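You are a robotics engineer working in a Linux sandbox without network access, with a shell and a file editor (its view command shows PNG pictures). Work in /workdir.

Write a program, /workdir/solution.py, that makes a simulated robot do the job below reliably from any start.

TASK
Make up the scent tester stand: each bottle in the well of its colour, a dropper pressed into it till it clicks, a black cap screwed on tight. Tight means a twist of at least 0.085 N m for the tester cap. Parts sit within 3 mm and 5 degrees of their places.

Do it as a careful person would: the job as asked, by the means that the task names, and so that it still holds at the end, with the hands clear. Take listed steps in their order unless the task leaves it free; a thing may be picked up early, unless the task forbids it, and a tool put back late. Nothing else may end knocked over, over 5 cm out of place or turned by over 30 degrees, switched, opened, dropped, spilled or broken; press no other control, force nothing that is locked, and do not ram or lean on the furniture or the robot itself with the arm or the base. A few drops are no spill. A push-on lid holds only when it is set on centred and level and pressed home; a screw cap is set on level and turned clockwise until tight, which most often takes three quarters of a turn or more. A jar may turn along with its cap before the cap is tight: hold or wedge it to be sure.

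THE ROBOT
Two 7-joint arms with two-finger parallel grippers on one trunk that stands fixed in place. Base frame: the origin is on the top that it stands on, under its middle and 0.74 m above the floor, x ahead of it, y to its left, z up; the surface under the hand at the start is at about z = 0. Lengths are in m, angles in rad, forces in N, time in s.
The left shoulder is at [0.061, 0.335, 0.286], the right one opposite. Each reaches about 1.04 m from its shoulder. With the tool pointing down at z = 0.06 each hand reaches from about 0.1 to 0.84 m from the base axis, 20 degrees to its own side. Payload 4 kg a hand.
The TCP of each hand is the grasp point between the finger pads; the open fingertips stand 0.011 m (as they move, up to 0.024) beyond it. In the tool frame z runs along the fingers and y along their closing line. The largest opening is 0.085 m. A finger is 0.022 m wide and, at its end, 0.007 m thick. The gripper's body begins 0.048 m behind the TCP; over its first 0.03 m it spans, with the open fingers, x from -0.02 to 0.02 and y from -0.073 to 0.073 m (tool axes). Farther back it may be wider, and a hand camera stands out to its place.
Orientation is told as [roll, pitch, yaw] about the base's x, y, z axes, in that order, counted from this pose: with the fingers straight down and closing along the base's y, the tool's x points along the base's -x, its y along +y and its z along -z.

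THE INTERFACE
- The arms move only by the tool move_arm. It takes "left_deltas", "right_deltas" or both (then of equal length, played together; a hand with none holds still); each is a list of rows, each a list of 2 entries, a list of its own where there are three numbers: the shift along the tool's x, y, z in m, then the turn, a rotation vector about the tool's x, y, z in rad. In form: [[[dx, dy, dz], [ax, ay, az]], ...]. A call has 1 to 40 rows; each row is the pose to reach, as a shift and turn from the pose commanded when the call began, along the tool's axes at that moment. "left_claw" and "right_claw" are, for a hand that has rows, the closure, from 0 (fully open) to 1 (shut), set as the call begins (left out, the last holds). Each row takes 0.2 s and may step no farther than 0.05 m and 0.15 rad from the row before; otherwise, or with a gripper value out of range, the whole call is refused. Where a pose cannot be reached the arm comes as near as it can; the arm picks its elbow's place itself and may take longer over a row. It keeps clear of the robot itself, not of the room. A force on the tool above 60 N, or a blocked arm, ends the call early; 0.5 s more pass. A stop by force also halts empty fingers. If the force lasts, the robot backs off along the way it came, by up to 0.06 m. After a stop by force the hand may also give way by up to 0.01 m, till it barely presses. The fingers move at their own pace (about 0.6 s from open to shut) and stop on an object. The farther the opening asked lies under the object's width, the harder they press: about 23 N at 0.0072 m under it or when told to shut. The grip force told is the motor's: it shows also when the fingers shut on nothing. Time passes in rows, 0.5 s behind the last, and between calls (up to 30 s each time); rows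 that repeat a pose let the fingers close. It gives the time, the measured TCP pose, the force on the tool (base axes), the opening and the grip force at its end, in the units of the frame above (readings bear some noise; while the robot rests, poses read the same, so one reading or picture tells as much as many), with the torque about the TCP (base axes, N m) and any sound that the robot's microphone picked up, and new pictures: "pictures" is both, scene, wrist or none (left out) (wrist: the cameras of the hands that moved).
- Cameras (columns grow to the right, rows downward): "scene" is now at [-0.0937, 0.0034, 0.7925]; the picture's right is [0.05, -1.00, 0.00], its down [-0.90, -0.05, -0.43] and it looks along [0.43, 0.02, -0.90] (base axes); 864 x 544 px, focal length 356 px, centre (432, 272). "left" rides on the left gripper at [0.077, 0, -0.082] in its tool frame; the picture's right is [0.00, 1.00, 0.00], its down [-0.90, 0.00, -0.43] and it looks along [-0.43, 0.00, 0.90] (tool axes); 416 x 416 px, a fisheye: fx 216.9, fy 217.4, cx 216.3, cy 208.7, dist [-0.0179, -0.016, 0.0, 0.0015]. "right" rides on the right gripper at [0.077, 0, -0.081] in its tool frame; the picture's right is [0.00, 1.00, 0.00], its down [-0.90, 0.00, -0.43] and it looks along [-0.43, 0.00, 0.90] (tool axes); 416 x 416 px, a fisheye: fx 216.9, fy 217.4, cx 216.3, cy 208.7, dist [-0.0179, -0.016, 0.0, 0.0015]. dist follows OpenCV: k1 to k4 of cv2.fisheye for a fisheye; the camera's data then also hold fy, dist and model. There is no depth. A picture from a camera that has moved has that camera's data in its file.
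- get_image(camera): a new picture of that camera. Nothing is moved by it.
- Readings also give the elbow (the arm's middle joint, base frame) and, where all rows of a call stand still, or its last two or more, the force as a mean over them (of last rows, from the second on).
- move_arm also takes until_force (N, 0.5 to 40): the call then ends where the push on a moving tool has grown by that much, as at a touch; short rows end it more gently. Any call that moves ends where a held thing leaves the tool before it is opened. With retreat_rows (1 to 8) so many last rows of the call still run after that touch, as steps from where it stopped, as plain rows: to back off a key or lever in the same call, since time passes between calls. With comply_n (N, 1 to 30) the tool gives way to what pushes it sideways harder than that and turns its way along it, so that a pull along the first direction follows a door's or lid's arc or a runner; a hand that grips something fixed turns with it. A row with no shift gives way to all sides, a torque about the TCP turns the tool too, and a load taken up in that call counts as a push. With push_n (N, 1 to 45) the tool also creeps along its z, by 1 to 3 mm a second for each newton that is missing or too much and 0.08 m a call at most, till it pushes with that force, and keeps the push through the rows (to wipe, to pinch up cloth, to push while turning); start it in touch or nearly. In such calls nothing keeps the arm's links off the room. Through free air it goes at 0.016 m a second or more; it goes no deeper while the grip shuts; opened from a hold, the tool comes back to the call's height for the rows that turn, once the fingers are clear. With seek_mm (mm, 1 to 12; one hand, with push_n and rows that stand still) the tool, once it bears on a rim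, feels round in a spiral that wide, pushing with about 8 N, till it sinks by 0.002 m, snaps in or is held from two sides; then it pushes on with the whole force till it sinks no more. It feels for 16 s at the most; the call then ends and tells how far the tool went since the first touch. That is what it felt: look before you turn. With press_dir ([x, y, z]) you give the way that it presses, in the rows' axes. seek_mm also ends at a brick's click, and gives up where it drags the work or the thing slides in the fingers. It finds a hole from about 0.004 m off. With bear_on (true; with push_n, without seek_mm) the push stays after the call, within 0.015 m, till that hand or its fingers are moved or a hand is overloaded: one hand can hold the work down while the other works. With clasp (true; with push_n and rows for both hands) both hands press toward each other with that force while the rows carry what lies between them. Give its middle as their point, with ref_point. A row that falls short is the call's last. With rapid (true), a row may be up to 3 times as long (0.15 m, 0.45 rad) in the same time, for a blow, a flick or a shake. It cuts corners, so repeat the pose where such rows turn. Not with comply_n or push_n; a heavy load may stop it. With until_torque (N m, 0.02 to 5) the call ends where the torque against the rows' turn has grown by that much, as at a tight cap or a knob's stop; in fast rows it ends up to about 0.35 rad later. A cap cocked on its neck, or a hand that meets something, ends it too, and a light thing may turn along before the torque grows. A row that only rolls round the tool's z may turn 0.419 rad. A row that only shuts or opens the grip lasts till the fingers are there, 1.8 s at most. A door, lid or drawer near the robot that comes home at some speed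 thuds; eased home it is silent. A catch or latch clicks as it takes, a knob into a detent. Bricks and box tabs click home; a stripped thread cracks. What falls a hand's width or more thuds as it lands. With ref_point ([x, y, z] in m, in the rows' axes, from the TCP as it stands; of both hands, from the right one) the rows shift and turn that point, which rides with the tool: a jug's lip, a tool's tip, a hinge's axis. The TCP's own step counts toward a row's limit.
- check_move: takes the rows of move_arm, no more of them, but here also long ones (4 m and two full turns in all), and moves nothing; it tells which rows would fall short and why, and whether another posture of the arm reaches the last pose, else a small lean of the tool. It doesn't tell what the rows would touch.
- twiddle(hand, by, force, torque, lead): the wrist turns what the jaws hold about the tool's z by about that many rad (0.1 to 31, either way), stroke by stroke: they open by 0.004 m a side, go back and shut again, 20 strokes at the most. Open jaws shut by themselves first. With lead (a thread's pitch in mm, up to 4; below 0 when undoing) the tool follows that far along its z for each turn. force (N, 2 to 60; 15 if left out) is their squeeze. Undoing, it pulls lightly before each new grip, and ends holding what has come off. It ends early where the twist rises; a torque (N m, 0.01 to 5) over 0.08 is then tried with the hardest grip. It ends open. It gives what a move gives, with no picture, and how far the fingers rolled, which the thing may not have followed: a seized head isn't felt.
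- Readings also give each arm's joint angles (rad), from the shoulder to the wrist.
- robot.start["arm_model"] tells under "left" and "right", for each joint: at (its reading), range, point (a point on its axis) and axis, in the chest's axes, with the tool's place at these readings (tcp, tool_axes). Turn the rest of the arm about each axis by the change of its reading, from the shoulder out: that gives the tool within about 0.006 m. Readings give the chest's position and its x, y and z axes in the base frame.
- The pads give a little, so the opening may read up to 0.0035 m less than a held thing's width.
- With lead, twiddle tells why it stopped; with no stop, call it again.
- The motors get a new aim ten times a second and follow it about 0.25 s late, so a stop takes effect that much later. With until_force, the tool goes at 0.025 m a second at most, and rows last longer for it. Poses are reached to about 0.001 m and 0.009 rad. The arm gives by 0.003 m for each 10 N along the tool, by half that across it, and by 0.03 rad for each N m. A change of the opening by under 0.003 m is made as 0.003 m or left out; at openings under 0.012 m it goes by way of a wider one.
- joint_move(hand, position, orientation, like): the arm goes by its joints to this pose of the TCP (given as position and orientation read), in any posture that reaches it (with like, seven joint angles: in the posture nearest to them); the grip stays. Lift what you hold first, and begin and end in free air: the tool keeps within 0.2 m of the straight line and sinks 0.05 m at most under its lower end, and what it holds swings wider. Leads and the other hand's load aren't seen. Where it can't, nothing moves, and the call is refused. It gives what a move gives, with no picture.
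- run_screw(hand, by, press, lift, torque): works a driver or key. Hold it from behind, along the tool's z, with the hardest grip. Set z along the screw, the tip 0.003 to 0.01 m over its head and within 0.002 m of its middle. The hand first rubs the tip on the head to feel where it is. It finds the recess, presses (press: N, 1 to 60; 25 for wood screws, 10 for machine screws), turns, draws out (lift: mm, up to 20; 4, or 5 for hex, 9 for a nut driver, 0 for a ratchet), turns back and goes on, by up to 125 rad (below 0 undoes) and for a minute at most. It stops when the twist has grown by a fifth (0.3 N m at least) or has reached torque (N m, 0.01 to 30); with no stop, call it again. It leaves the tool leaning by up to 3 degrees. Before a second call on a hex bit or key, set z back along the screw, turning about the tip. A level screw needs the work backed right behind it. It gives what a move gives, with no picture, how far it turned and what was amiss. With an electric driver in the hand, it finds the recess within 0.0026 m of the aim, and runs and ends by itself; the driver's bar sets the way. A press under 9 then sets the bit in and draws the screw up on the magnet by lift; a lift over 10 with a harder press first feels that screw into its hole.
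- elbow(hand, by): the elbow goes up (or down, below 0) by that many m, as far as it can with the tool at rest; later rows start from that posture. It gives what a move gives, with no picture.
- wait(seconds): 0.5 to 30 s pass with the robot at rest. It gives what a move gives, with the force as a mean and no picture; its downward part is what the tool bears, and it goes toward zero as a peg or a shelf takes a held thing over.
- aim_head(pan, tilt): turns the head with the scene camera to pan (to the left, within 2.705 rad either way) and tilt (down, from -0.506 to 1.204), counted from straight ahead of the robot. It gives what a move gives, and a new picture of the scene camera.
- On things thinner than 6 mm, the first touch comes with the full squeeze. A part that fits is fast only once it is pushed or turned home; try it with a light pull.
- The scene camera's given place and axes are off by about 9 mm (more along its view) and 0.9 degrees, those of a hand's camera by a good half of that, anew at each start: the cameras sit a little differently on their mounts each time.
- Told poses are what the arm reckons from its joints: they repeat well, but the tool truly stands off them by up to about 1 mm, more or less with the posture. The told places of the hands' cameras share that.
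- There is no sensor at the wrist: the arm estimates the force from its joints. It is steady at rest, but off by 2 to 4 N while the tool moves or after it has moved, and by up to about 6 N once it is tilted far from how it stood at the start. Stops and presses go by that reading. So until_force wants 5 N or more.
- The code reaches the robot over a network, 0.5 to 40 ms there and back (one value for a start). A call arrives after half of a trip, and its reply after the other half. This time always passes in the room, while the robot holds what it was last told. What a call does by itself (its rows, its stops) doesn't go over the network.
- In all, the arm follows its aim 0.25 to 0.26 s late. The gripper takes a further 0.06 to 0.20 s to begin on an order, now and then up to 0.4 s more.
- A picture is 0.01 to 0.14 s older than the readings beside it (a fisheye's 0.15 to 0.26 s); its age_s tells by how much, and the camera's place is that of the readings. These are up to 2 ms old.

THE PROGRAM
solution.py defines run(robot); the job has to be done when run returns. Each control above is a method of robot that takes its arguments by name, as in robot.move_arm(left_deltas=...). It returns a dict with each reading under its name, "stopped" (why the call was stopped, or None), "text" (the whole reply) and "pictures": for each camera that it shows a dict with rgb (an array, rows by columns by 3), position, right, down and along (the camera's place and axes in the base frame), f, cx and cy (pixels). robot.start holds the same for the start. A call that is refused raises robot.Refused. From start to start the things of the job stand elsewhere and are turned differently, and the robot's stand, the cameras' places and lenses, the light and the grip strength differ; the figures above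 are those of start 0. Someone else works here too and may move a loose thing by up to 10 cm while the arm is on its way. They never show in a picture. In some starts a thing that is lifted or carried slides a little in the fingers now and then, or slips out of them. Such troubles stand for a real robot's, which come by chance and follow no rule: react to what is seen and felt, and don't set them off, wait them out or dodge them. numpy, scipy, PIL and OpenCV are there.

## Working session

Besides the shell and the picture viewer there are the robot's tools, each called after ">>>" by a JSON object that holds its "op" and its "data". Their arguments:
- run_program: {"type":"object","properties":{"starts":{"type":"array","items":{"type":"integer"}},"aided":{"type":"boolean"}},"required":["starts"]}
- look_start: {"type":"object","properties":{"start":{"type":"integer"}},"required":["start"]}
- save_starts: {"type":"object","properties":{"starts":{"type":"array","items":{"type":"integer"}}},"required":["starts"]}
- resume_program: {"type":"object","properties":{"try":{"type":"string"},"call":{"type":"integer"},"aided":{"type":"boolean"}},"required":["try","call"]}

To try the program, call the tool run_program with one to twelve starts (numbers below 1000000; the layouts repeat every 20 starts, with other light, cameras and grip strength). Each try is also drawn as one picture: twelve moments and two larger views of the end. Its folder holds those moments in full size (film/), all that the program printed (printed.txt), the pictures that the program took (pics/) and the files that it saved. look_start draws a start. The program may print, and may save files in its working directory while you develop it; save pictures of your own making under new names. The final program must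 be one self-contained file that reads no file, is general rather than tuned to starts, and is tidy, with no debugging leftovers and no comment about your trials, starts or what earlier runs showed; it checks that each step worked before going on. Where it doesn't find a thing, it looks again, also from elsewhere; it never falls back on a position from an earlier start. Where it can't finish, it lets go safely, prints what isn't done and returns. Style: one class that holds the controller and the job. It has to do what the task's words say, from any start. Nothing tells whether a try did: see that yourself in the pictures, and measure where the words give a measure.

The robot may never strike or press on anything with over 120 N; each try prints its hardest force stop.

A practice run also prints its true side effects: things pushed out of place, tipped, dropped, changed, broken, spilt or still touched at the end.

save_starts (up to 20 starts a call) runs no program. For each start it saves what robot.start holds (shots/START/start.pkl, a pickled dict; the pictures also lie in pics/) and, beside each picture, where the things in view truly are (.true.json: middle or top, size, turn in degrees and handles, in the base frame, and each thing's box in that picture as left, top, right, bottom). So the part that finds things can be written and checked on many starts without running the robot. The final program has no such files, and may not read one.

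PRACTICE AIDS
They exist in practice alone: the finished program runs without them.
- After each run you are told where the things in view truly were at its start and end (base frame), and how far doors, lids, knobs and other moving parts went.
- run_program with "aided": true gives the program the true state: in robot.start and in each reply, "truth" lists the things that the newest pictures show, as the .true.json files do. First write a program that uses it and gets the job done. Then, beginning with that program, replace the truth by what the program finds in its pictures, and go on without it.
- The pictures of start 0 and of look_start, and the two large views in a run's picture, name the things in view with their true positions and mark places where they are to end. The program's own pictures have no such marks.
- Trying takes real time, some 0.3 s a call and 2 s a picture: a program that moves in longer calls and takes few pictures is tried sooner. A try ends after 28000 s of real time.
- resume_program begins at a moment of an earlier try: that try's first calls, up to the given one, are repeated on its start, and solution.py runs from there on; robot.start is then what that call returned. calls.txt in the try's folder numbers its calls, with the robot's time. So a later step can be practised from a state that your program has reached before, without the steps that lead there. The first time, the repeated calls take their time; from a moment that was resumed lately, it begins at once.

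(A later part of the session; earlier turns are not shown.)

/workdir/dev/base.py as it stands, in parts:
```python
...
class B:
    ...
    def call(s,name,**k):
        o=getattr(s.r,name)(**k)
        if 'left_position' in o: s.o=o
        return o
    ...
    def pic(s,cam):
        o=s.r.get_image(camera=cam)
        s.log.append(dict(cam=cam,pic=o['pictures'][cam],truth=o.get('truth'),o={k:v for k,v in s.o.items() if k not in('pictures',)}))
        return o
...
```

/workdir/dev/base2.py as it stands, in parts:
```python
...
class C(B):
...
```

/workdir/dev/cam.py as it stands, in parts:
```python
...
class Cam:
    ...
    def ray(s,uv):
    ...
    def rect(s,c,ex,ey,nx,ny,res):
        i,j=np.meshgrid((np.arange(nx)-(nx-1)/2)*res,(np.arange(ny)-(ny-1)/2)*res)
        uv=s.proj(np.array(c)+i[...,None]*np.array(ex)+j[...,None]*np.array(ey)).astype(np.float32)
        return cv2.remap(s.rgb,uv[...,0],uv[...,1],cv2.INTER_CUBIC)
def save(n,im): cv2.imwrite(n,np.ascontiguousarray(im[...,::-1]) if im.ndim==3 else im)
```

```bash
cd /workdir
cat > dev/e7.py <<'EOF'
def extra(o): return [l for l in o['text'].split('\n') if not l.startswith(('left_','right_','chest','head','t:','left joints','right joints'))]
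def run(robot):
    b=C(robot); r=np.radians
    def rep(o): print(o['t'],o['left_position'],o['left_orientation'][2],o['left_contact_force'][2],o['left_torque'][2],extra(o),[k for k in o if 'so' in k])
    def tr():
        print('   T',[(t['name'][-6:],t['centre'][2],t['yaw']) for t in b.pic('scene')['truth'] if np.linalg.norm(np.array(t['centre'])[:2]-[.16,.05])<0.02 or 'stand' in t['name']])
    Zr=[[0,0,0],[0,0,0]]
    if robot.start['t']<90:
        rep(b.call('move_arm',left_deltas=[[[0,0,0.002*i],[0,0,0]] for i in range(1,10)],until_force=5)); tr()
        for f in (8,12,16,20,30,45):
            rep(b.call('move_arm',left_deltas=[Zr]*8,push_n=f))
        tr()
        rep(b.call('move_arm',left_deltas=[[[0,0,-0.002*i],[0,0,0]] for i in range(1,12)])); tr()
    else:
        rep(b.call('move_arm',left_deltas=[Zr]*2,left_claw=1))
        for k in range(10):
            rep(b.call('move_arm',left_deltas=[[[0,0,0],[0,0,0.06]]]*5))
            if k%2: tr()
        for k in range(14):
            rep(b.call('move_arm',left_deltas=[[[0,0,0],[0,0,-0.06]]]*5))
            if k%2: tr()
EOF
cat dev/base.py dev/kin.py dev/base2.py dev/e7.py > solution.py; tail -6 runs/008_start0/calls.txt
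```

```text
110 169.6 s get_image
111 210.0 s twiddle
112 210.0 s get_image
113 221.9 s twiddle
114 222.0 s get_image
115 222.0 s get_image
```

>>> {"op": "resume_program", "data": {"try": "runs/006_start0", "call": 49, "aided": true}}

```text
start 0: the program ran to its end; ended at 103 s after 11 calls; force stops 0; side effects: st dropper1 is still touched; picture: runs/009_start0/film.png
truly, at the start (base frame, m): tester stand middle [0.199, 0.154, 0.015], turned 72.0 degrees; jasmine tester middle [0.344, 0.215, 0.037], turned 87.0 degrees; orange tester middle [0.385, 0.534, 0.037], turned -83.0 degrees; apple tester middle [0.351, 0.302, 0.037], turned 179.0 degrees; peony tester middle [0.231, 0.422, 0.037], turned 94.0 degrees; sandalwood tester middle [0.363, 0.152, 0.037], turned 107.0 degrees; dropper insert middle [0.197, -0.182, 0.007], turned -173.0 degrees; tester cap middle [0.369, -0.206, 0.013], turned 95.0 degrees; dropper insert middle [0.449, 0.041, 0.008], turned 9.0 degrees; tester cap middle [0.222, -0.044, 0.013], turned 119.0 degrees; dropper insert middle [0.415, -0.206, 0.008], turned -78.0 degrees; tester cap middle [0.434, 0.182, 0.013], turned 57.0 degrees; dropper insert middle [0.507, -0.242, 0.007], turned -85.0 degrees; tester cap middle [0.288, -0.346, 0.013], turned -150.0 degrees; dropper insert middle [0.271, -0.197, 0.008], turned 128.0 degrees; tester cap middle [0.565, -0.131, 0.013], turned 80.0 degrees
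truly, at the end (base frame, m): tester stand middle [0.199, 0.154, 0.015], turned 72.0 degrees; jasmine tester middle [0.159, 0.05, 0.055], turned 72.0 degrees; orange tester middle [0.385, 0.534, 0.037], turned -83.0 degrees; apple tester middle [0.351, 0.302, 0.037], turned 179.0 degrees; peony tester middle [0.231, 0.422, 0.037], turned 94.0 degrees; sandalwood tester middle [0.363, 0.152, 0.037], turned 107.0 degrees; dropper insert middle [0.197, -0.182, 0.007], turned -173.0 degrees; tester cap middle [0.369, -0.206, 0.013], turned 95.0 degrees; dropper insert middle [0.159, 0.05, 0.097], turned 174.0 degrees; tester cap middle [0.222, -0.044, 0.013], turned 119.0 degrees; dropper insert middle [0.415, -0.206, 0.008], turned -78.0 degrees; tester cap middle [0.434, 0.182, 0.013], turned 57.0 degrees; dropper insert middle [0.507, -0.242, 0.007], turned -85.0 degrees; tester cap middle [0.288, -0.346, 0.013], turned -150.0 degrees; dropper insert middle [0.271, -0.197, 0.008], turned 128.0 degrees; tester cap middle [0.565, -0.131, 0.013], turned 80.0 degrees
86.9 [0.1601, 0.0492, 0.1167] 1.257 2.2 -0.12 ["stopped in row 7 (left hand): the force on the tool changed by as much as was asked; the commanded pose now lies on the row's line, as far along as the tool got"] []
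   T [(' stand', 0.015, 72.0), ('tester', 0.049, 72.0), ('insert', 0.092, 171.0)]
89.1 [0.1602, 0.0491, 0.1164] 1.257 6.9 -0.1 [] []
91.2 [0.1602, 0.0488, 0.1163] 1.257 11.7 -0.11 [] []
93.3 [0.1598, 0.0492, 0.115] 1.255 14.3 -0.12 ['heard: snap'] []
95.5 [0.1598, 0.0487, 0.115] 1.255 19.7 -0.13 [] []
97.6 [0.1598, 0.0482, 0.1119] 1.255 28.5 -0.09 [] []
99.8 [0.1599, 0.0481, 0.1117] 1.255 43.8 -0.09 [] []
   T [(' stand', 0.015, 72.0), ('tester', 0.049, 72.0), ('insert', 0.091, 174.0)]
102.5 [0.1596, 0.0499, 0.1176] 1.257 -0.3 -0.3 [] []
   T [(' stand', 0.015, 72.0), ('tester', 0.055, 72.0), ('insert', 0.097, 174.0)]
```

>>> {"op": "resume_program", "data": {"try": "runs/008_start0", "call": 111, "aided": true}}

```text
start 0: the program ran to its end; ended at 249 s after 37 calls; force stops 0; side effects: st cap0 is still touched; picture: runs/010_start0/film.png
truly, at the start (base frame, m): tester stand middle [0.199, 0.154, 0.015], turned 72.0 degrees; jasmine tester middle [0.344, 0.215, 0.037], turned 87.0 degrees; orange tester middle [0.385, 0.534, 0.037], turned -83.0 degrees; apple tester middle [0.351, 0.302, 0.037], turned 179.0 degrees; peony tester middle [0.231, 0.422, 0.037], turned 94.0 degrees; sandalwood tester middle [0.363, 0.152, 0.037], turned 107.0 degrees; dropper insert middle [0.197, -0.182, 0.007], turned -173.0 degrees; tester cap middle [0.369, -0.206, 0.013], turned 95.0 degrees; dropper insert middle [0.449, 0.041, 0.008], turned 9.0 degrees; tester cap middle [0.222, -0.044, 0.013], turned 119.0 degrees; dropper insert middle [0.415, -0.206, 0.008], turned -78.0 degrees; tester cap middle [0.434, 0.182, 0.013], turned 57.0 degrees; dropper insert middle [0.507, -0.242, 0.007], turned -85.0 degrees; tester cap middle [0.288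, -0.346, 0.013], turned -150.0 degrees; dropper insert middle [0.271, -0.197, 0.008], turned 128.0 degrees; tester cap middle [0.565, -0.131, 0.013], turned 80.0 degrees
truly, at the end (base frame, m): tester stand middle [0.199, 0.154, 0.015], turned 72.0 degrees; jasmine tester middle [0.159, 0.049, 0.049], turned 74.0 degrees; orange tester middle [0.385, 0.534, 0.037], turned -83.0 degrees; apple tester middle [0.351, 0.302, 0.037], turned 179.0 degrees; peony tester middle [0.231, 0.422, 0.037], turned 94.0 degrees; sandalwood tester middle [0.363, 0.152, 0.037], turned 107.0 degrees; dropper insert middle [0.197, -0.182, 0.007], turned -173.0 degrees; tester cap middle [0.16, 0.049, 0.09], turned 30.0 degrees; dropper insert middle [0.16, 0.049, 0.091], turned 177.0 degrees; tester cap middle [0.222, -0.044, 0.013], turned 119.0 degrees; dropper insert middle [0.415, -0.206, 0.008], turned -78.0 degrees; tester cap middle [0.434, 0.182, 0.013], turned 57.0 degrees; dropper insert middle [0.507, -0.242, 0.007], turned -85.0 degrees; tester cap middle [0.288, -0.346, 0.013], turned -150.0 degrees; dropper insert middle [0.271, -0.197, 0.008], turned 128.0 degrees; tester cap middle [0.565, -0.131, 0.013], turned 80.0 degrees
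0.0483, 0.1152] -1.009 0.2 -0.15 [] []
   T [(' stand', 0.015, 72.0), ('tester', 0.049, 70.0), ('er cap', 0.09, -18.0), ('insert', 0.091, 173.0)]
216.0 [0.1603, 0.0485, 0.1153] -1.067 0.4 -0.07 [] []
217.5 [0.1603, 0.0484, 0.1153] -1.119 -0.1 0.06 [] []
   T [(' stand', 0.015, 72.0), ('tester', 0.049, 69.0), ('er cap', 0.09, -18.0), ('insert', 0.091, 172.0)]
219.1 [0.1602, 0.0482, 0.1153] -1.178 -0.7 0.08 [] []
220.7 [0.1603, 0.048, 0.1153] -1.241 -0.7 0.06 [] []
   T [(' stand', 0.015, 72.0), ('tester', 0.049, 69.0), ('er cap', 0.09, -18.0), ('insert', 0.091, 172.0)]
222.2 [0.1602, 0.048, 0.1153] -1.302 0.2 0.02 [] []
223.8 [0.1601, 0.048, 0.1153] -1.361 0.1 0.01 [] []
   T [(' stand', 0.015, 72.0), ('tester', 0.049, 69.0), ('er cap', 0.09, -18.0), ('insert', 0.091, 172.0)]
225.4 [0.1601, 0.0479, 0.1153] -1.422 -0.7 -0.03 [] []
226.9 [0.16, 0.0479, 0.1153] -1.487 -0.2 -0.05 [] []
   T [(' stand', 0.015, 72.0), ('tester', 0.049, 69.0), ('er cap', 0.09, -18.0), ('insert', 0.091, 173.0)]
228.5 [0.1601, 0.0478, 0.1153] -1.429 0.3 -0.18 [] []
230.0 [0.16, 0.0478, 0.1153] -1.375 0.6 -0.25 [] []
   T [(' stand', 0.015, 72.0), ('tester', 0.049, 74.0), ('er cap', 0.09, -12.0), ('insert', 0.091, 177.0)]
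231.6 [0.1599, 0.0478, 0.1153] -1.318 1.4 -0.33 [] []
233.2 [0.1601, 0.0478, 0.1154] -1.257 0.3 -0.35 [] []
   T [(' stand', 0.015, 72.0), ('tester', 0.049, 74.0), ('er cap', 0.09, -5.0), ('insert', 0.091, 177.0)]
234.8 [0.1601, 0.0478, 0.1154] -1.192 0.5 -0.31 [] []
236.3 [0.1602, 0.0479, 0.1154] -1.133 -1.1 -0.32 [] []
   T [(' stand', 0.015, 72.0), ('tester', 0.049, 74.0), ('er cap', 0.09, 2.0), ('insert', 0.091, 177.0)]
237.9 [0.1602, 0.0478, 0.1155] -1.073 -1.7 -0.22 [] []
239.4 [0.1605, 0.0479, 0.1155] -1.012 -0.8 -0.26 [] []
   T [(' stand', 0.015, 72.0), ('tester', 0.049, 74.0), ('er cap', 0.09, 9.0), ('insert', 0.091, 177.0)]
241.0 [0.1604, 0.0483, 0.1156] -0.953 0.5 -0.25 [] []
242.6 [0.1604, 0.0483, 0.1156] -0.895 0.0 -0.14 [] []
   T [(' stand', 0.015, 72.0), ('tester', 0.049, 74.0), ('er cap', 0.09, 16.0), ('insert', 0.091, 177.0)]
244.2 [0.1604, 0.0483, 0.1156] -0.833 -0.1 -0.16 [] []
245.7 [0.1604, 0.0483, 0.1156] -0.771 -1.4 -0.1 [] []
   T [(' stand', 0.015, 72.0), ('tester', 0.049, 74.0), ('er cap', 0.09, 23.0), ('insert', 0.091, 177.0)]
247.3 [0.1608, 0.0484, 0.1158] -0.709 -1.1 -0.1 [] []
248.8 [0.1607, 0.0484, 0.1158] -0.651 0.4 -0.12 [] []
   T [(' stand', 0.015, 72.0), ('tester', 0.049, 74.0), ('er cap', 0.09, 30.0), ('insert', 0.091, 177.0)]
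```

```bash
cd /workdir
cat > /tmp/t.py <<'EOF'
from sys import path; path.insert(0,'/workdir/dev')
from cal import *
np.set_printoptions(precision=3,suppress=True,linewidth=150)
sift=cv2.SIFT_create(contrastThreshold=0.02)
def tri(c1,u1,c2,u2):
    a=c1.ray(u1);b=c2.ray(u2);d=c2.o-c1.o;ab=(a*b).sum(1);t=(a@d-ab*(b@d))/(1-ab**2);s=(ab*(a@d)-b@d)/(1-ab**2)
    X=c1.o+a*t[:,None];Y=c2.o+b*s[:,None];return (X+Y)/2,np.linalg.norm(X-Y,axis=1)
x=pickle.load(open('dev/cal.pkl','rb'))[0]
L3=pickle.load(open('runs/003_start0/log.pkl','rb'));L4=pickle.load(open('runs/004_start0/log.pkl','rb'));L5=pickle.load(open('runs/005_start0/log.pkl','rb'))
def cam(l): h=l['cam']=='right'; return Cam(l['pic'],x[3+6*h:9+6*h] if l['cam']!='scene' else None)
P=[]
V=[cam(l) for l in (L3[0],L3[7],L3[5],L3[1],L5[0],L5[11],L5[12])]
F=[sift.detectAndCompute(cv2.resize(cv2.cvtColor(c.rgb,cv2.COLOR_RGB2GRAY),None,fx=2,fy=2,interpolation=cv2.INTER_CUBIC),None) for c in V]
for i in range(len(V)):
  for j in range(i):
    if np.linalg.norm(V[i].o-V[j].o)<0.08: continue
    m=[a for a,b in cv2.BFMatcher().knnMatch(F[i][1],F[j][1],k=2) if a.distance<0.75*b.distance]
    X,e=tri(V[i],np.array([F[i][0][a.queryIdx].pt for a in m])/2-.25,V[j],np.array([F[j][0][a.trainIdx].pt for a in m])/2-.25)
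    P+=list(X[(e<0.002)&(X[:,0]>0.52)&(X[:,2]>0.0)&(X[:,0]<0.9)])
P=np.array(P);print(len(P)); best=None
for _ in range(2000):
    a,b,c=P[np.random.choice(len(P),3,replace=False)];n=np.cross(b-a,c-a);n/=np.linalg.norm(n)+1e-12;k=np.abs((P-a)@n)<0.004
    if best is None or k.sum()>best.sum(): best=k
Q=P[best];n=np.linalg.svd(Q-Q.mean(0))[2][2];n*=np.sign(n[2]);print(best.sum(),n,Q.mean(0),Q.min(0),Q.max(0),'foot x',Q.mean(0)@n/n[0])
up=np.array([0,0,1.])-n*n[2];up/=np.linalg.norm(up);ex=np.cross(up,n);o=Q.mean(0)-up*Q.mean(0)[2]/up[2];print(o)
ims=[cam(l).rect(o+up*0.16,ex,-up,600,400,0.001) for l in (L3[8],L3[7])]
c=cam(L4[4]);c2=cam(L4[2])
ims2=[cv2.resize((255*(cam(l).rgb/255.)**.6).astype(np.uint8),(400,400)) for l in (L5[13],L5[14],L5[2])]
save('/tmp/a.png',np.vstack([np.hstack(ims),np.hstack(ims2)]))
for l in (L5[13],L5[14],L5[2]): print(cam(l).o)
EOF
python3 /tmp/t.py
```

```text
101
101 [-0.985  0.022  0.171] [0.595 0.145 0.073] [ 0.528 -1.55   0.002] [0.846 0.509 1.664] foot x 0.5788916684799312
[0.582 0.146 0.   ]
[0.161 0.126 0.306]
[0.21  0.122 0.227]
[0.178 0.096 0.312]
```

View /tmp/a.png

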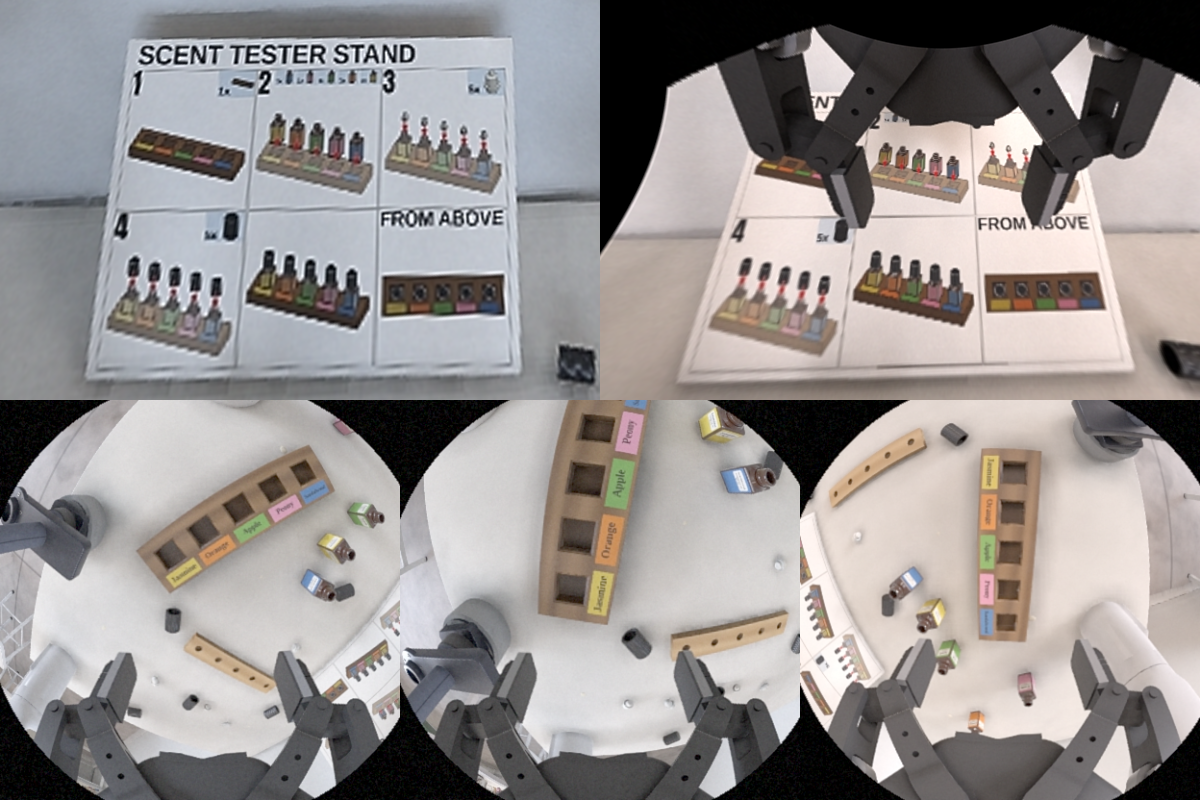

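View /workdir/runs/007_start0/film.png

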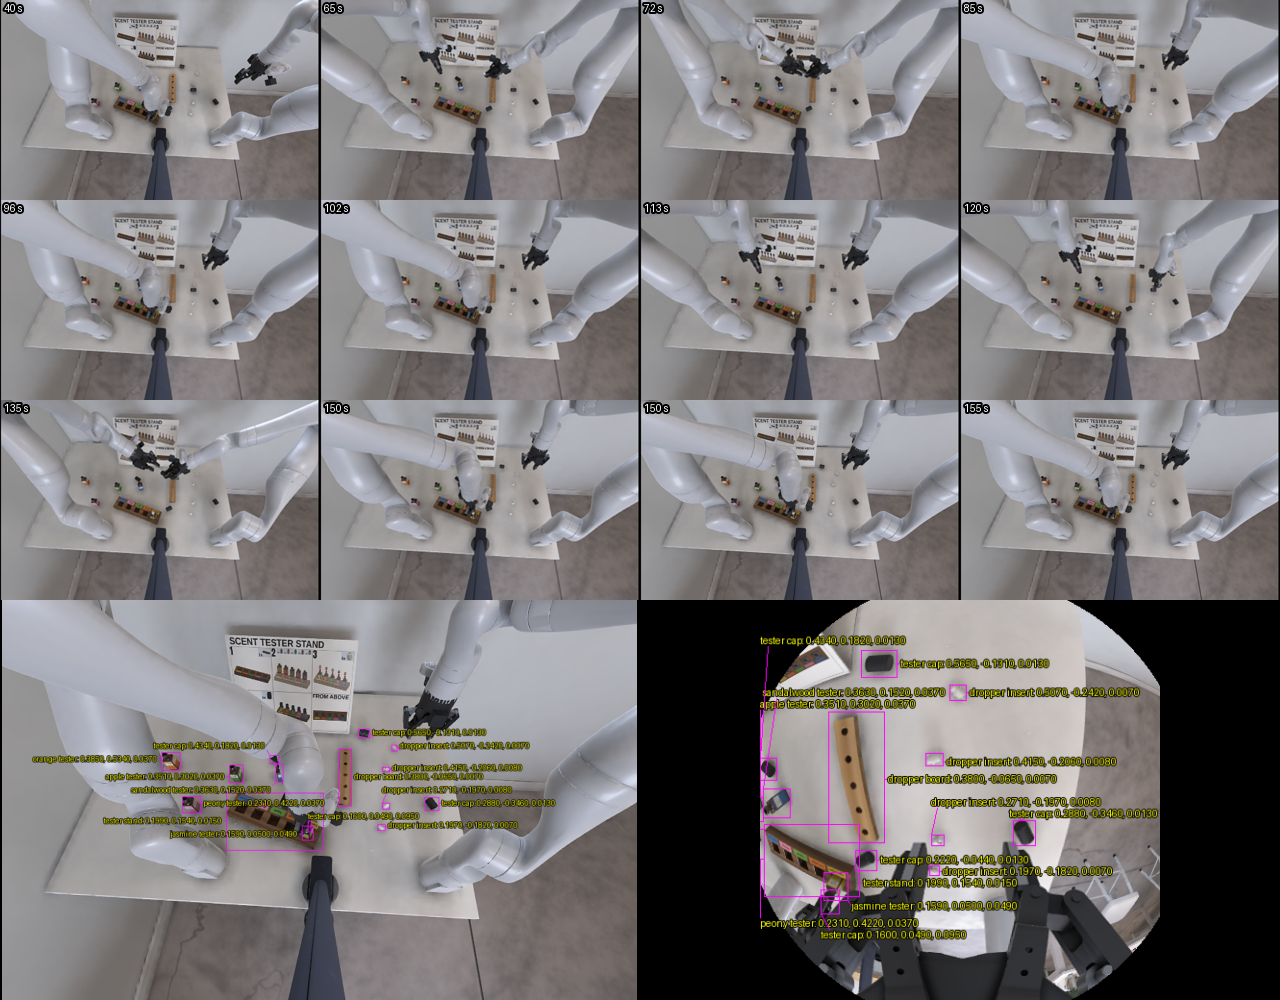

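```bash
cd /workdir; ls; ls dev runs; cat dev/base.py dev/kin.py dev/base2.py dev/cam.py
```

```text
dev
pics
runs
shots
solution.py
start0
dev:
base.py
base2.py
cal.pkl
cal.py
cam.py
e1.py
e2.py
e3.py
e4.py
e5.py
e6.py
e7.py
kin.py
mont.py

runs:
002_start1
003_start0
004_start0
005_start0
005_start17
005_start8
006_start0
007_start0
008_start0
009_start0
010_start0
import numpy as np, cv2, pickle, time
from scipy.spatial.transform import Rotation as Rot
R0=np.diag([-1.,1.,-1.])
def rv(v): return Rot.from_rotvec(np.asarray(v,float)).as_matrix()
def Rz(a): return rv([0,0,a])
def Rtool(yaw,tilt=0.): return Rz(yaw)@R0@rv([0,tilt,0])
class B:
    def __init__(s,robot):
        s.r=robot; s.o=robot.start; s.cmd={}
        for h in ('left','right'): s.cmd[h]=s.pose(h)
        s.log=[]
    def pose(s,h):
        return np.array(s.o[h+'_position'],float), Rot.from_euler('xyz',s.o[h+'_orientation']).as_matrix()@R0
    def call(s,name,**k):
        o=getattr(s.r,name)(**k)
        if 'left_position' in o: s.o=o
        return o
    def rows(s,h,poses):
        p0,Ra=s.cmd[h]
        return [[(Ra.T@(p-p0)).tolist(),Rot.from_matrix(Ra.T@R).as_rotvec().tolist()] for p,R in poses]
    def line(s,a,b,step=0.045,astep=0.14):
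        w=Rot.from_matrix(a[1].T@b[1]).as_rotvec()
        n=max(1,int(np.ceil(max(np.linalg.norm(b[0]-a[0])/step,np.linalg.norm(w)/astep))))
        return [(a[0]+(b[0]-a[0])*i/n,a[1]@rv(w*i/n)) for i in range(1,n+1)]
    def go(s,h,p,R=None,claw=None,step=0.045,hold=1,verbose=False,**k):
        if R is None: R=s.cmd[h][1]
        ps=s.line(s.cmd[h],(np.array(p,float),R),step); ps+= [ps[-1]]*hold
        while ps:
            c,ps=ps[:40],ps[40:]
            kk={h+'_deltas':s.rows(h,c)}; kk.update(k)
            if claw is not None: kk[h+'_claw']=claw
            o=s.call('move_arm',**kk)
            s.cmd[h]=c[-1]
            if verbose: print(o['text'])
            if o['stopped']:
                print('STOP',o['stopped']); s.cmd[h]=s.pose(h); break
        pm,Rm=s.pose(h)
        print(h,'t',o['t'],'p',pm,'err mm',np.round((pm-p)*1e3,1),'rot',np.round(Rot.from_matrix(Rm@R.T).as_rotvec(),3),'F',o[h+'_contact_force'],'w',o[h+'_grip_width'],o[h+'_grip_force'],'q',np.round(o[h+'_joint angles'],2))
        return o
    def pic(s,cam):
        o=s.r.get_image(camera=cam)
        s.log.append(dict(cam=cam,pic=o['pictures'][cam],truth=o.get('truth'),o={k:v for k,v in s.o.items() if k not in('pictures',)}))
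        return o
    def save(s): pickle.dump(s.log,open('log.pkl','wb'))
import numpy as np
from scipy.spatial.transform import Rotation as Rot
class Arm:
    def __init__(s,m,chest):
        s.at=np.array(m['at']); s.lim=np.array(m['range']); s.pt=np.array(m['point'])+chest
        s.ax=np.array(m['axis']); s.ax/=np.linalg.norm(s.ax,axis=1)[:,None]
        s.tcp=np.array(m['tcp'])+chest; s.Rt=np.array(m['tool_axes']).T
    def fk(s,q):
        R=np.eye(3); t=np.zeros(3); P=[];A=[]
        Rs=Rot.from_rotvec(s.ax*(np.asarray(q)-s.at)[:,None]).as_matrix()
        for i in range(7):
            P.append(R@s.pt[i]+t); A.append(R@s.ax[i])
            t=t+R@(s.pt[i]-Rs[i]@s.pt[i]); R=R@Rs[i]
        return R@s.tcp+t,R@s.Rt,np.array(P),np.array(A)
    def ik(s,p,R,q0,rest=None,it=100):
        q=np.array(q0,float)
        for _ in range(it):
            pp,RR,P,A=s.fk(q)
            e=np.r_[p-pp,0.3*Rot.from_matrix(R@RR.T).as_rotvec()]
            J=np.vstack([np.cross(A,pp-P).T,0.3*A.T])
            Ji=J.T@np.linalg.inv(J@J.T+1e-4*np.eye(6))
            dq=Ji@e
            if rest is not None: dq+=(np.eye(7)-np.linalg.pinv(J)@J)@(0.3*np.array([.2,1,1,0,.3,0,0])*(rest-q))
            dq*=min(1,0.3/(np.abs(dq).max()+1e-9)); q+=dq
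            q[6]=(q[6]+np.pi)%(2*np.pi)-np.pi
            q=np.r_[np.clip(q[:6],s.lim[:6,0],s.lim[:6,1]),q[6]]
            if np.abs(dq).max()<1e-4: break
        return q,np.linalg.norm(e)
def U(a): return np.array([np.cos(a),np.sin(a),0.])
Z=np.array([0,0,1.])
def frame(z,x):
    z=np.array(z,float); z/=np.linalg.norm(z); x=np.array(x,float); x=x-z*(x@z); x/=np.linalg.norm(x)
    return np.c_[x,np.cross(z,x),z]
class C(B):
    def __init__(s,robot):
        B.__init__(s,robot)
        s.arm={h:Arm(robot.start['arm_model'][h],np.array(robot.start['chest position'])) for h in ('left','right')}
    def jm(s,h,p,R):
        p=np.array(p,float); a=s.arm[h]; sg=1 if h=='left' else -1
        az=np.arctan2(p[1]-a.pt[0][1],p[0]-a.pt[0][0])
        rest=np.array([-sg*az,0.5,0,1.6,0,1.0,0])
        q,e=a.ik(p,R,rest,rest)
        t0=s.o['t']
        o=s.call('joint_move',hand=h,position=p.tolist(),orientation=Rot.from_matrix(R@R0).as_euler('xyz').tolist(),like=np.clip(q,-3.05,3.05).tolist())
        s.cmd[h]=(p,R); pm,Rm=s.pose(h)
        print('JM',h,'dt',round(o['t']-t0,1),'err',np.round((pm-p)*1e3,1),np.round(Rot.from_matrix(Rm@R.T).as_rotvec(),3),'want',np.round(q,2),round(e,4),'got',np.round(o[h+'_joint angles'],2),o['stopped'])
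        return o
    def grip(s,h,c,n=1):
        o=s.call('move_arm',**{h+'_deltas':[[[0,0,0],[0,0,0]]]*n,h+'_claw':c})
        print('grip',h,c,'t',o['t'],'w',o[h+'_grip_width'],'f',o[h+'_grip_force'],'F',o[h+'_contact_force'],o[h+'_torque'],o['stopped'])
        return o
    def show(s,o,h):
        print('\n'.join(l for l in o['text'].split('\n') if not l.startswith(('chest','head','left' if h=='right' else 'right'))))
    def truth(s,name=None):
        o=s.pic('scene')
        for t in o['truth']:
            if name is None or name in t['name']: print('  TRUTH',t['name'],t['centre'],t['yaw'],t['tilt'],t['foot_top_z'])
        return o['truth']
import numpy as np, cv2, pickle
from scipy.spatial.transform import Rotation as Rot
class Cam:
    def __init__(s,p,dx=None):
        s.rgb=p['rgb']; s.o=np.array(p['position'],float)
        R=np.array([p['right'],p['down'],p['along']],float).T
        u,_,vt=np.linalg.svd(R); s.R=u@vt
        if dx is not None:
            s.o=s.o+s.R@dx[:3]; s.R=s.R@Rot.from_rotvec(dx[3:6]).as_matrix()
        s.f=np.array([p['f'],p.get('fy',p['f'])]); s.c=np.array([p['cx'],p['cy']]); s.k=p.get('dist') if p.get('model')=='fisheye' else None
    def proj(s,X):
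        q=(np.asarray(X,float)-s.o)@s.R
        if s.k is None: return q[...,:2]/q[...,2:]*s.f+s.c
        r=np.hypot(q[...,0],q[...,1])+1e-12; t=np.arctan2(r,q[...,2]); t2=t*t;k=s.k
        d=t*(1+t2*(k[0]+t2*(k[1]+t2*(k[2]+t2*k[3]))))
        return q[...,:2]*(d/r)[...,None]*s.f+s.c
    def ray(s,uv):
        m=(np.asarray(uv,float)-s.c)/s.f
        if s.k is None: v=np.concatenate([m,np.ones_like(m[...,:1])],-1)
        else:
            d=np.linalg.norm(m,axis=-1)+1e-12;t=d.copy();k=s.k
            for _ in range(10):
                t2=t*t; t=d/(1+t2*(k[0]+t2*(k[1]+t2*(k[2]+t2*k[3]))))
            v=np.concatenate([m*(np.sin(t)/d)[...,None],np.cos(t)[...,None]],-1)
        v=v@s.R.T
        return v/np.linalg.norm(v,axis=-1,keepdims=True)
    def onz(s,uv,z):
        v=s.ray(uv); return s.o+v*((z-s.o[2])/v[...,2])[...,None]
    def rect(s,c,ex,ey,nx,ny,res):
        i,j=np.meshgrid((np.arange(nx)-(nx-1)/2)*res,(np.arange(ny)-(ny-1)/2)*res)
        uv=s.proj(np.array(c)+i[...,None]*np.array(ex)+j[...,None]*np.array(ey)).astype(np.float32)
        return cv2.remap(s.rgb,uv[...,0],uv[...,1],cv2.INTER_CUBIC)
def save(n,im): cv2.imwrite(n,np.ascontiguousarray(im[...,::-1]) if im.ndim==3 else im)
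```

View /workdir/start0/pics/000_scene.png

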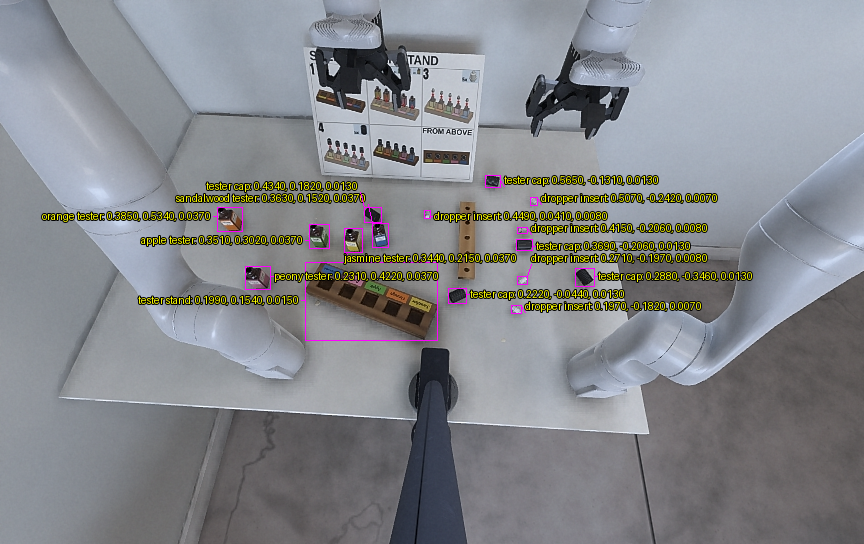

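```bash
cd /workdir; ls shots/0 shots/0/pics; python3 - <<'E'
import json,glob,numpy as np,cv2,pickle
S=pickle.load(open('shots/0/start.pkl','rb'))
print(S.keys()); print(S['pictures']['scene'].keys()); print(S['arm_model']['left'])
t=json.load(open(sorted(glob.glob('shots/0/pics/*scene*.true.json'))[0])); print(type(t)); print(json.dumps(t)[:900])
E
cat dev/e6.py | head -60
```

```text
shots/0:
pics
start.pkl

shots/0/pics:
000_left.json
000_left.png
000_left.true.json
000_right.json
000_right.png
000_right.true.json
000_scene.json
000_scene.png
000_scene.true.json
dict_keys(['stopped', 'text', 't', 'left_position', 'left_orientation', 'left_contact_force', 'left_torque', 'left_grip_width', 'left_grip_force', 'left_joint angles', 'left_elbow', 'right_position', 'right_orientation', 'right_contact_force', 'right_torque', 'right_grip_width', 'right_grip_force', 'right_joint angles', 'right_elbow', 'chest position', 'chest axes', 'head pan, tilt', 'pictures', 'arm_model'])
dict_keys(['position', 'right', 'down', 'along', 'f', 'cx', 'cy', 'age_s', 'rgb'])
{'at': [0.15725, 0.29863, -0.43249, 1.38736, 0.12479, 1.48144, 2.55673], 'range': [[-3.05433, 3.05433], [-2.19911, 2.19911], [-3.05433, 3.05433], [0.03491, 2.53073], [-3.05433, 3.05433], [-2.04204, 2.04204], [-3.05433, 3.05433]], 'point': [[0.06, 0.33, -0.1283], [0.0608, 0.3353, 0.0], [0.123, 0.3319, 0.2011], [0.1807, 0.3169, 0.403], [0.3504, 0.1971, 0.3854], [0.4384, 0.1388, 0.376], [0.4385, 0.1387, 0.2086]], 'axis': [[0.0, 0.0, -1.0], [0.1567, 0.9877, 0.0], [0.2905, -0.0461, 0.9558], [0.5379, 0.834, -0.1233], [0.8311, -0.5491, -0.0882], [0.5513, 0.8343, 0.0006], [0.0012, 0.0, -1.0]], 'slides': [False, False, False, False, False, False, False], 'tcp': [0.4387, 0.1387, 0.0665], 'tool_axes': [[-1.0, -0.0009, -0.0012], [-0.0009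, 1.0, 0.0], [0.0012, 0.0, -1.0]]}
<class 'dict'>
{"time_s": 0.0, "things": [{"name": "tester stand", "centre": [0.199, 0.154, 0.015], "size": [0.296, 0.08, 0.03], "yaw": 72.0, "tilt": 0, "foot_top_z": [0.0, 0.03], "box": [305, 262, 437, 340]}, {"name": "jasmine tester", "centre": [0.344, 0.215, 0.037], "size": [0.03, 0.03, 0.074], "yaw": 87.0, "tilt": 0, "foot_top_z": [0.0, 0.074], "box": [344, 228, 362, 252]}, {"name": "orange tester", "centre": [0.385, 0.534, 0.037], "size": [0.03, 0.03, 0.074], "yaw": -83.0, "tilt": 0, "foot_top_z": [0.0, 0.074], "box": [217, 207, 242, 231]}, {"name": "apple tester", "centre": [0.351, 0.302, 0.037], "size": [0.03, 0.03, 0.074], "yaw": 179.0, "tilt": 0, "foot_top_z": [0.0, 0.074], "box": [309, 224, 329, 248]}, {"name": "peony tester", "centre": [0.231, 0.422, 0.037], "size": [0.03, 0.03, 0.074], "yaw": 94.0, "tilt": 0, "foot_top_z": [0.0, 0.074], "box": [245, 266, 270, 289]}, {"name": "sandalwood tes
def extra(o): return [l for l in o['text'].split('\n') if not l.startswith(('left_','right_','chest','head','t:','left joints','right joints'))]
def run(robot):
    b=C(robot); r=np.radians
    def rep(o): print(o['t'],o['left_position'],o['left_orientation'][2],o['left_contact_force'],o['left_torque'],o['left_grip_width'],extra(o))
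    def tr():
        for t in b.pic('scene')['truth']:
            if np.linalg.norm(np.array(t['centre'])[:2]-[.16,.05])<0.02 or 'stand' in t['name']: print('  TRUTH',t['name'],t['centre'],t['yaw'],t['tilt'])
    Zr=[[0,0,0],[0,0,0]]
    rep(b.call('wait',seconds=1))
    rep(b.call('move_arm',left_deltas=[Zr]*4,push_n=5))
    for k in range(7):
        rep(b.call('move_arm',left_deltas=[[[0,0,0],[0,0,a]] for a in (0.2,0.4,0.4,0.4,0.4)],push_n=5))
    tr()
    for k in range(2):
        o=b.call('twiddle',hand='left',by=8,force=20,torque=0.13,lead=2.5); rep(o); tr()
    b.pic('left')
    b.save()
```

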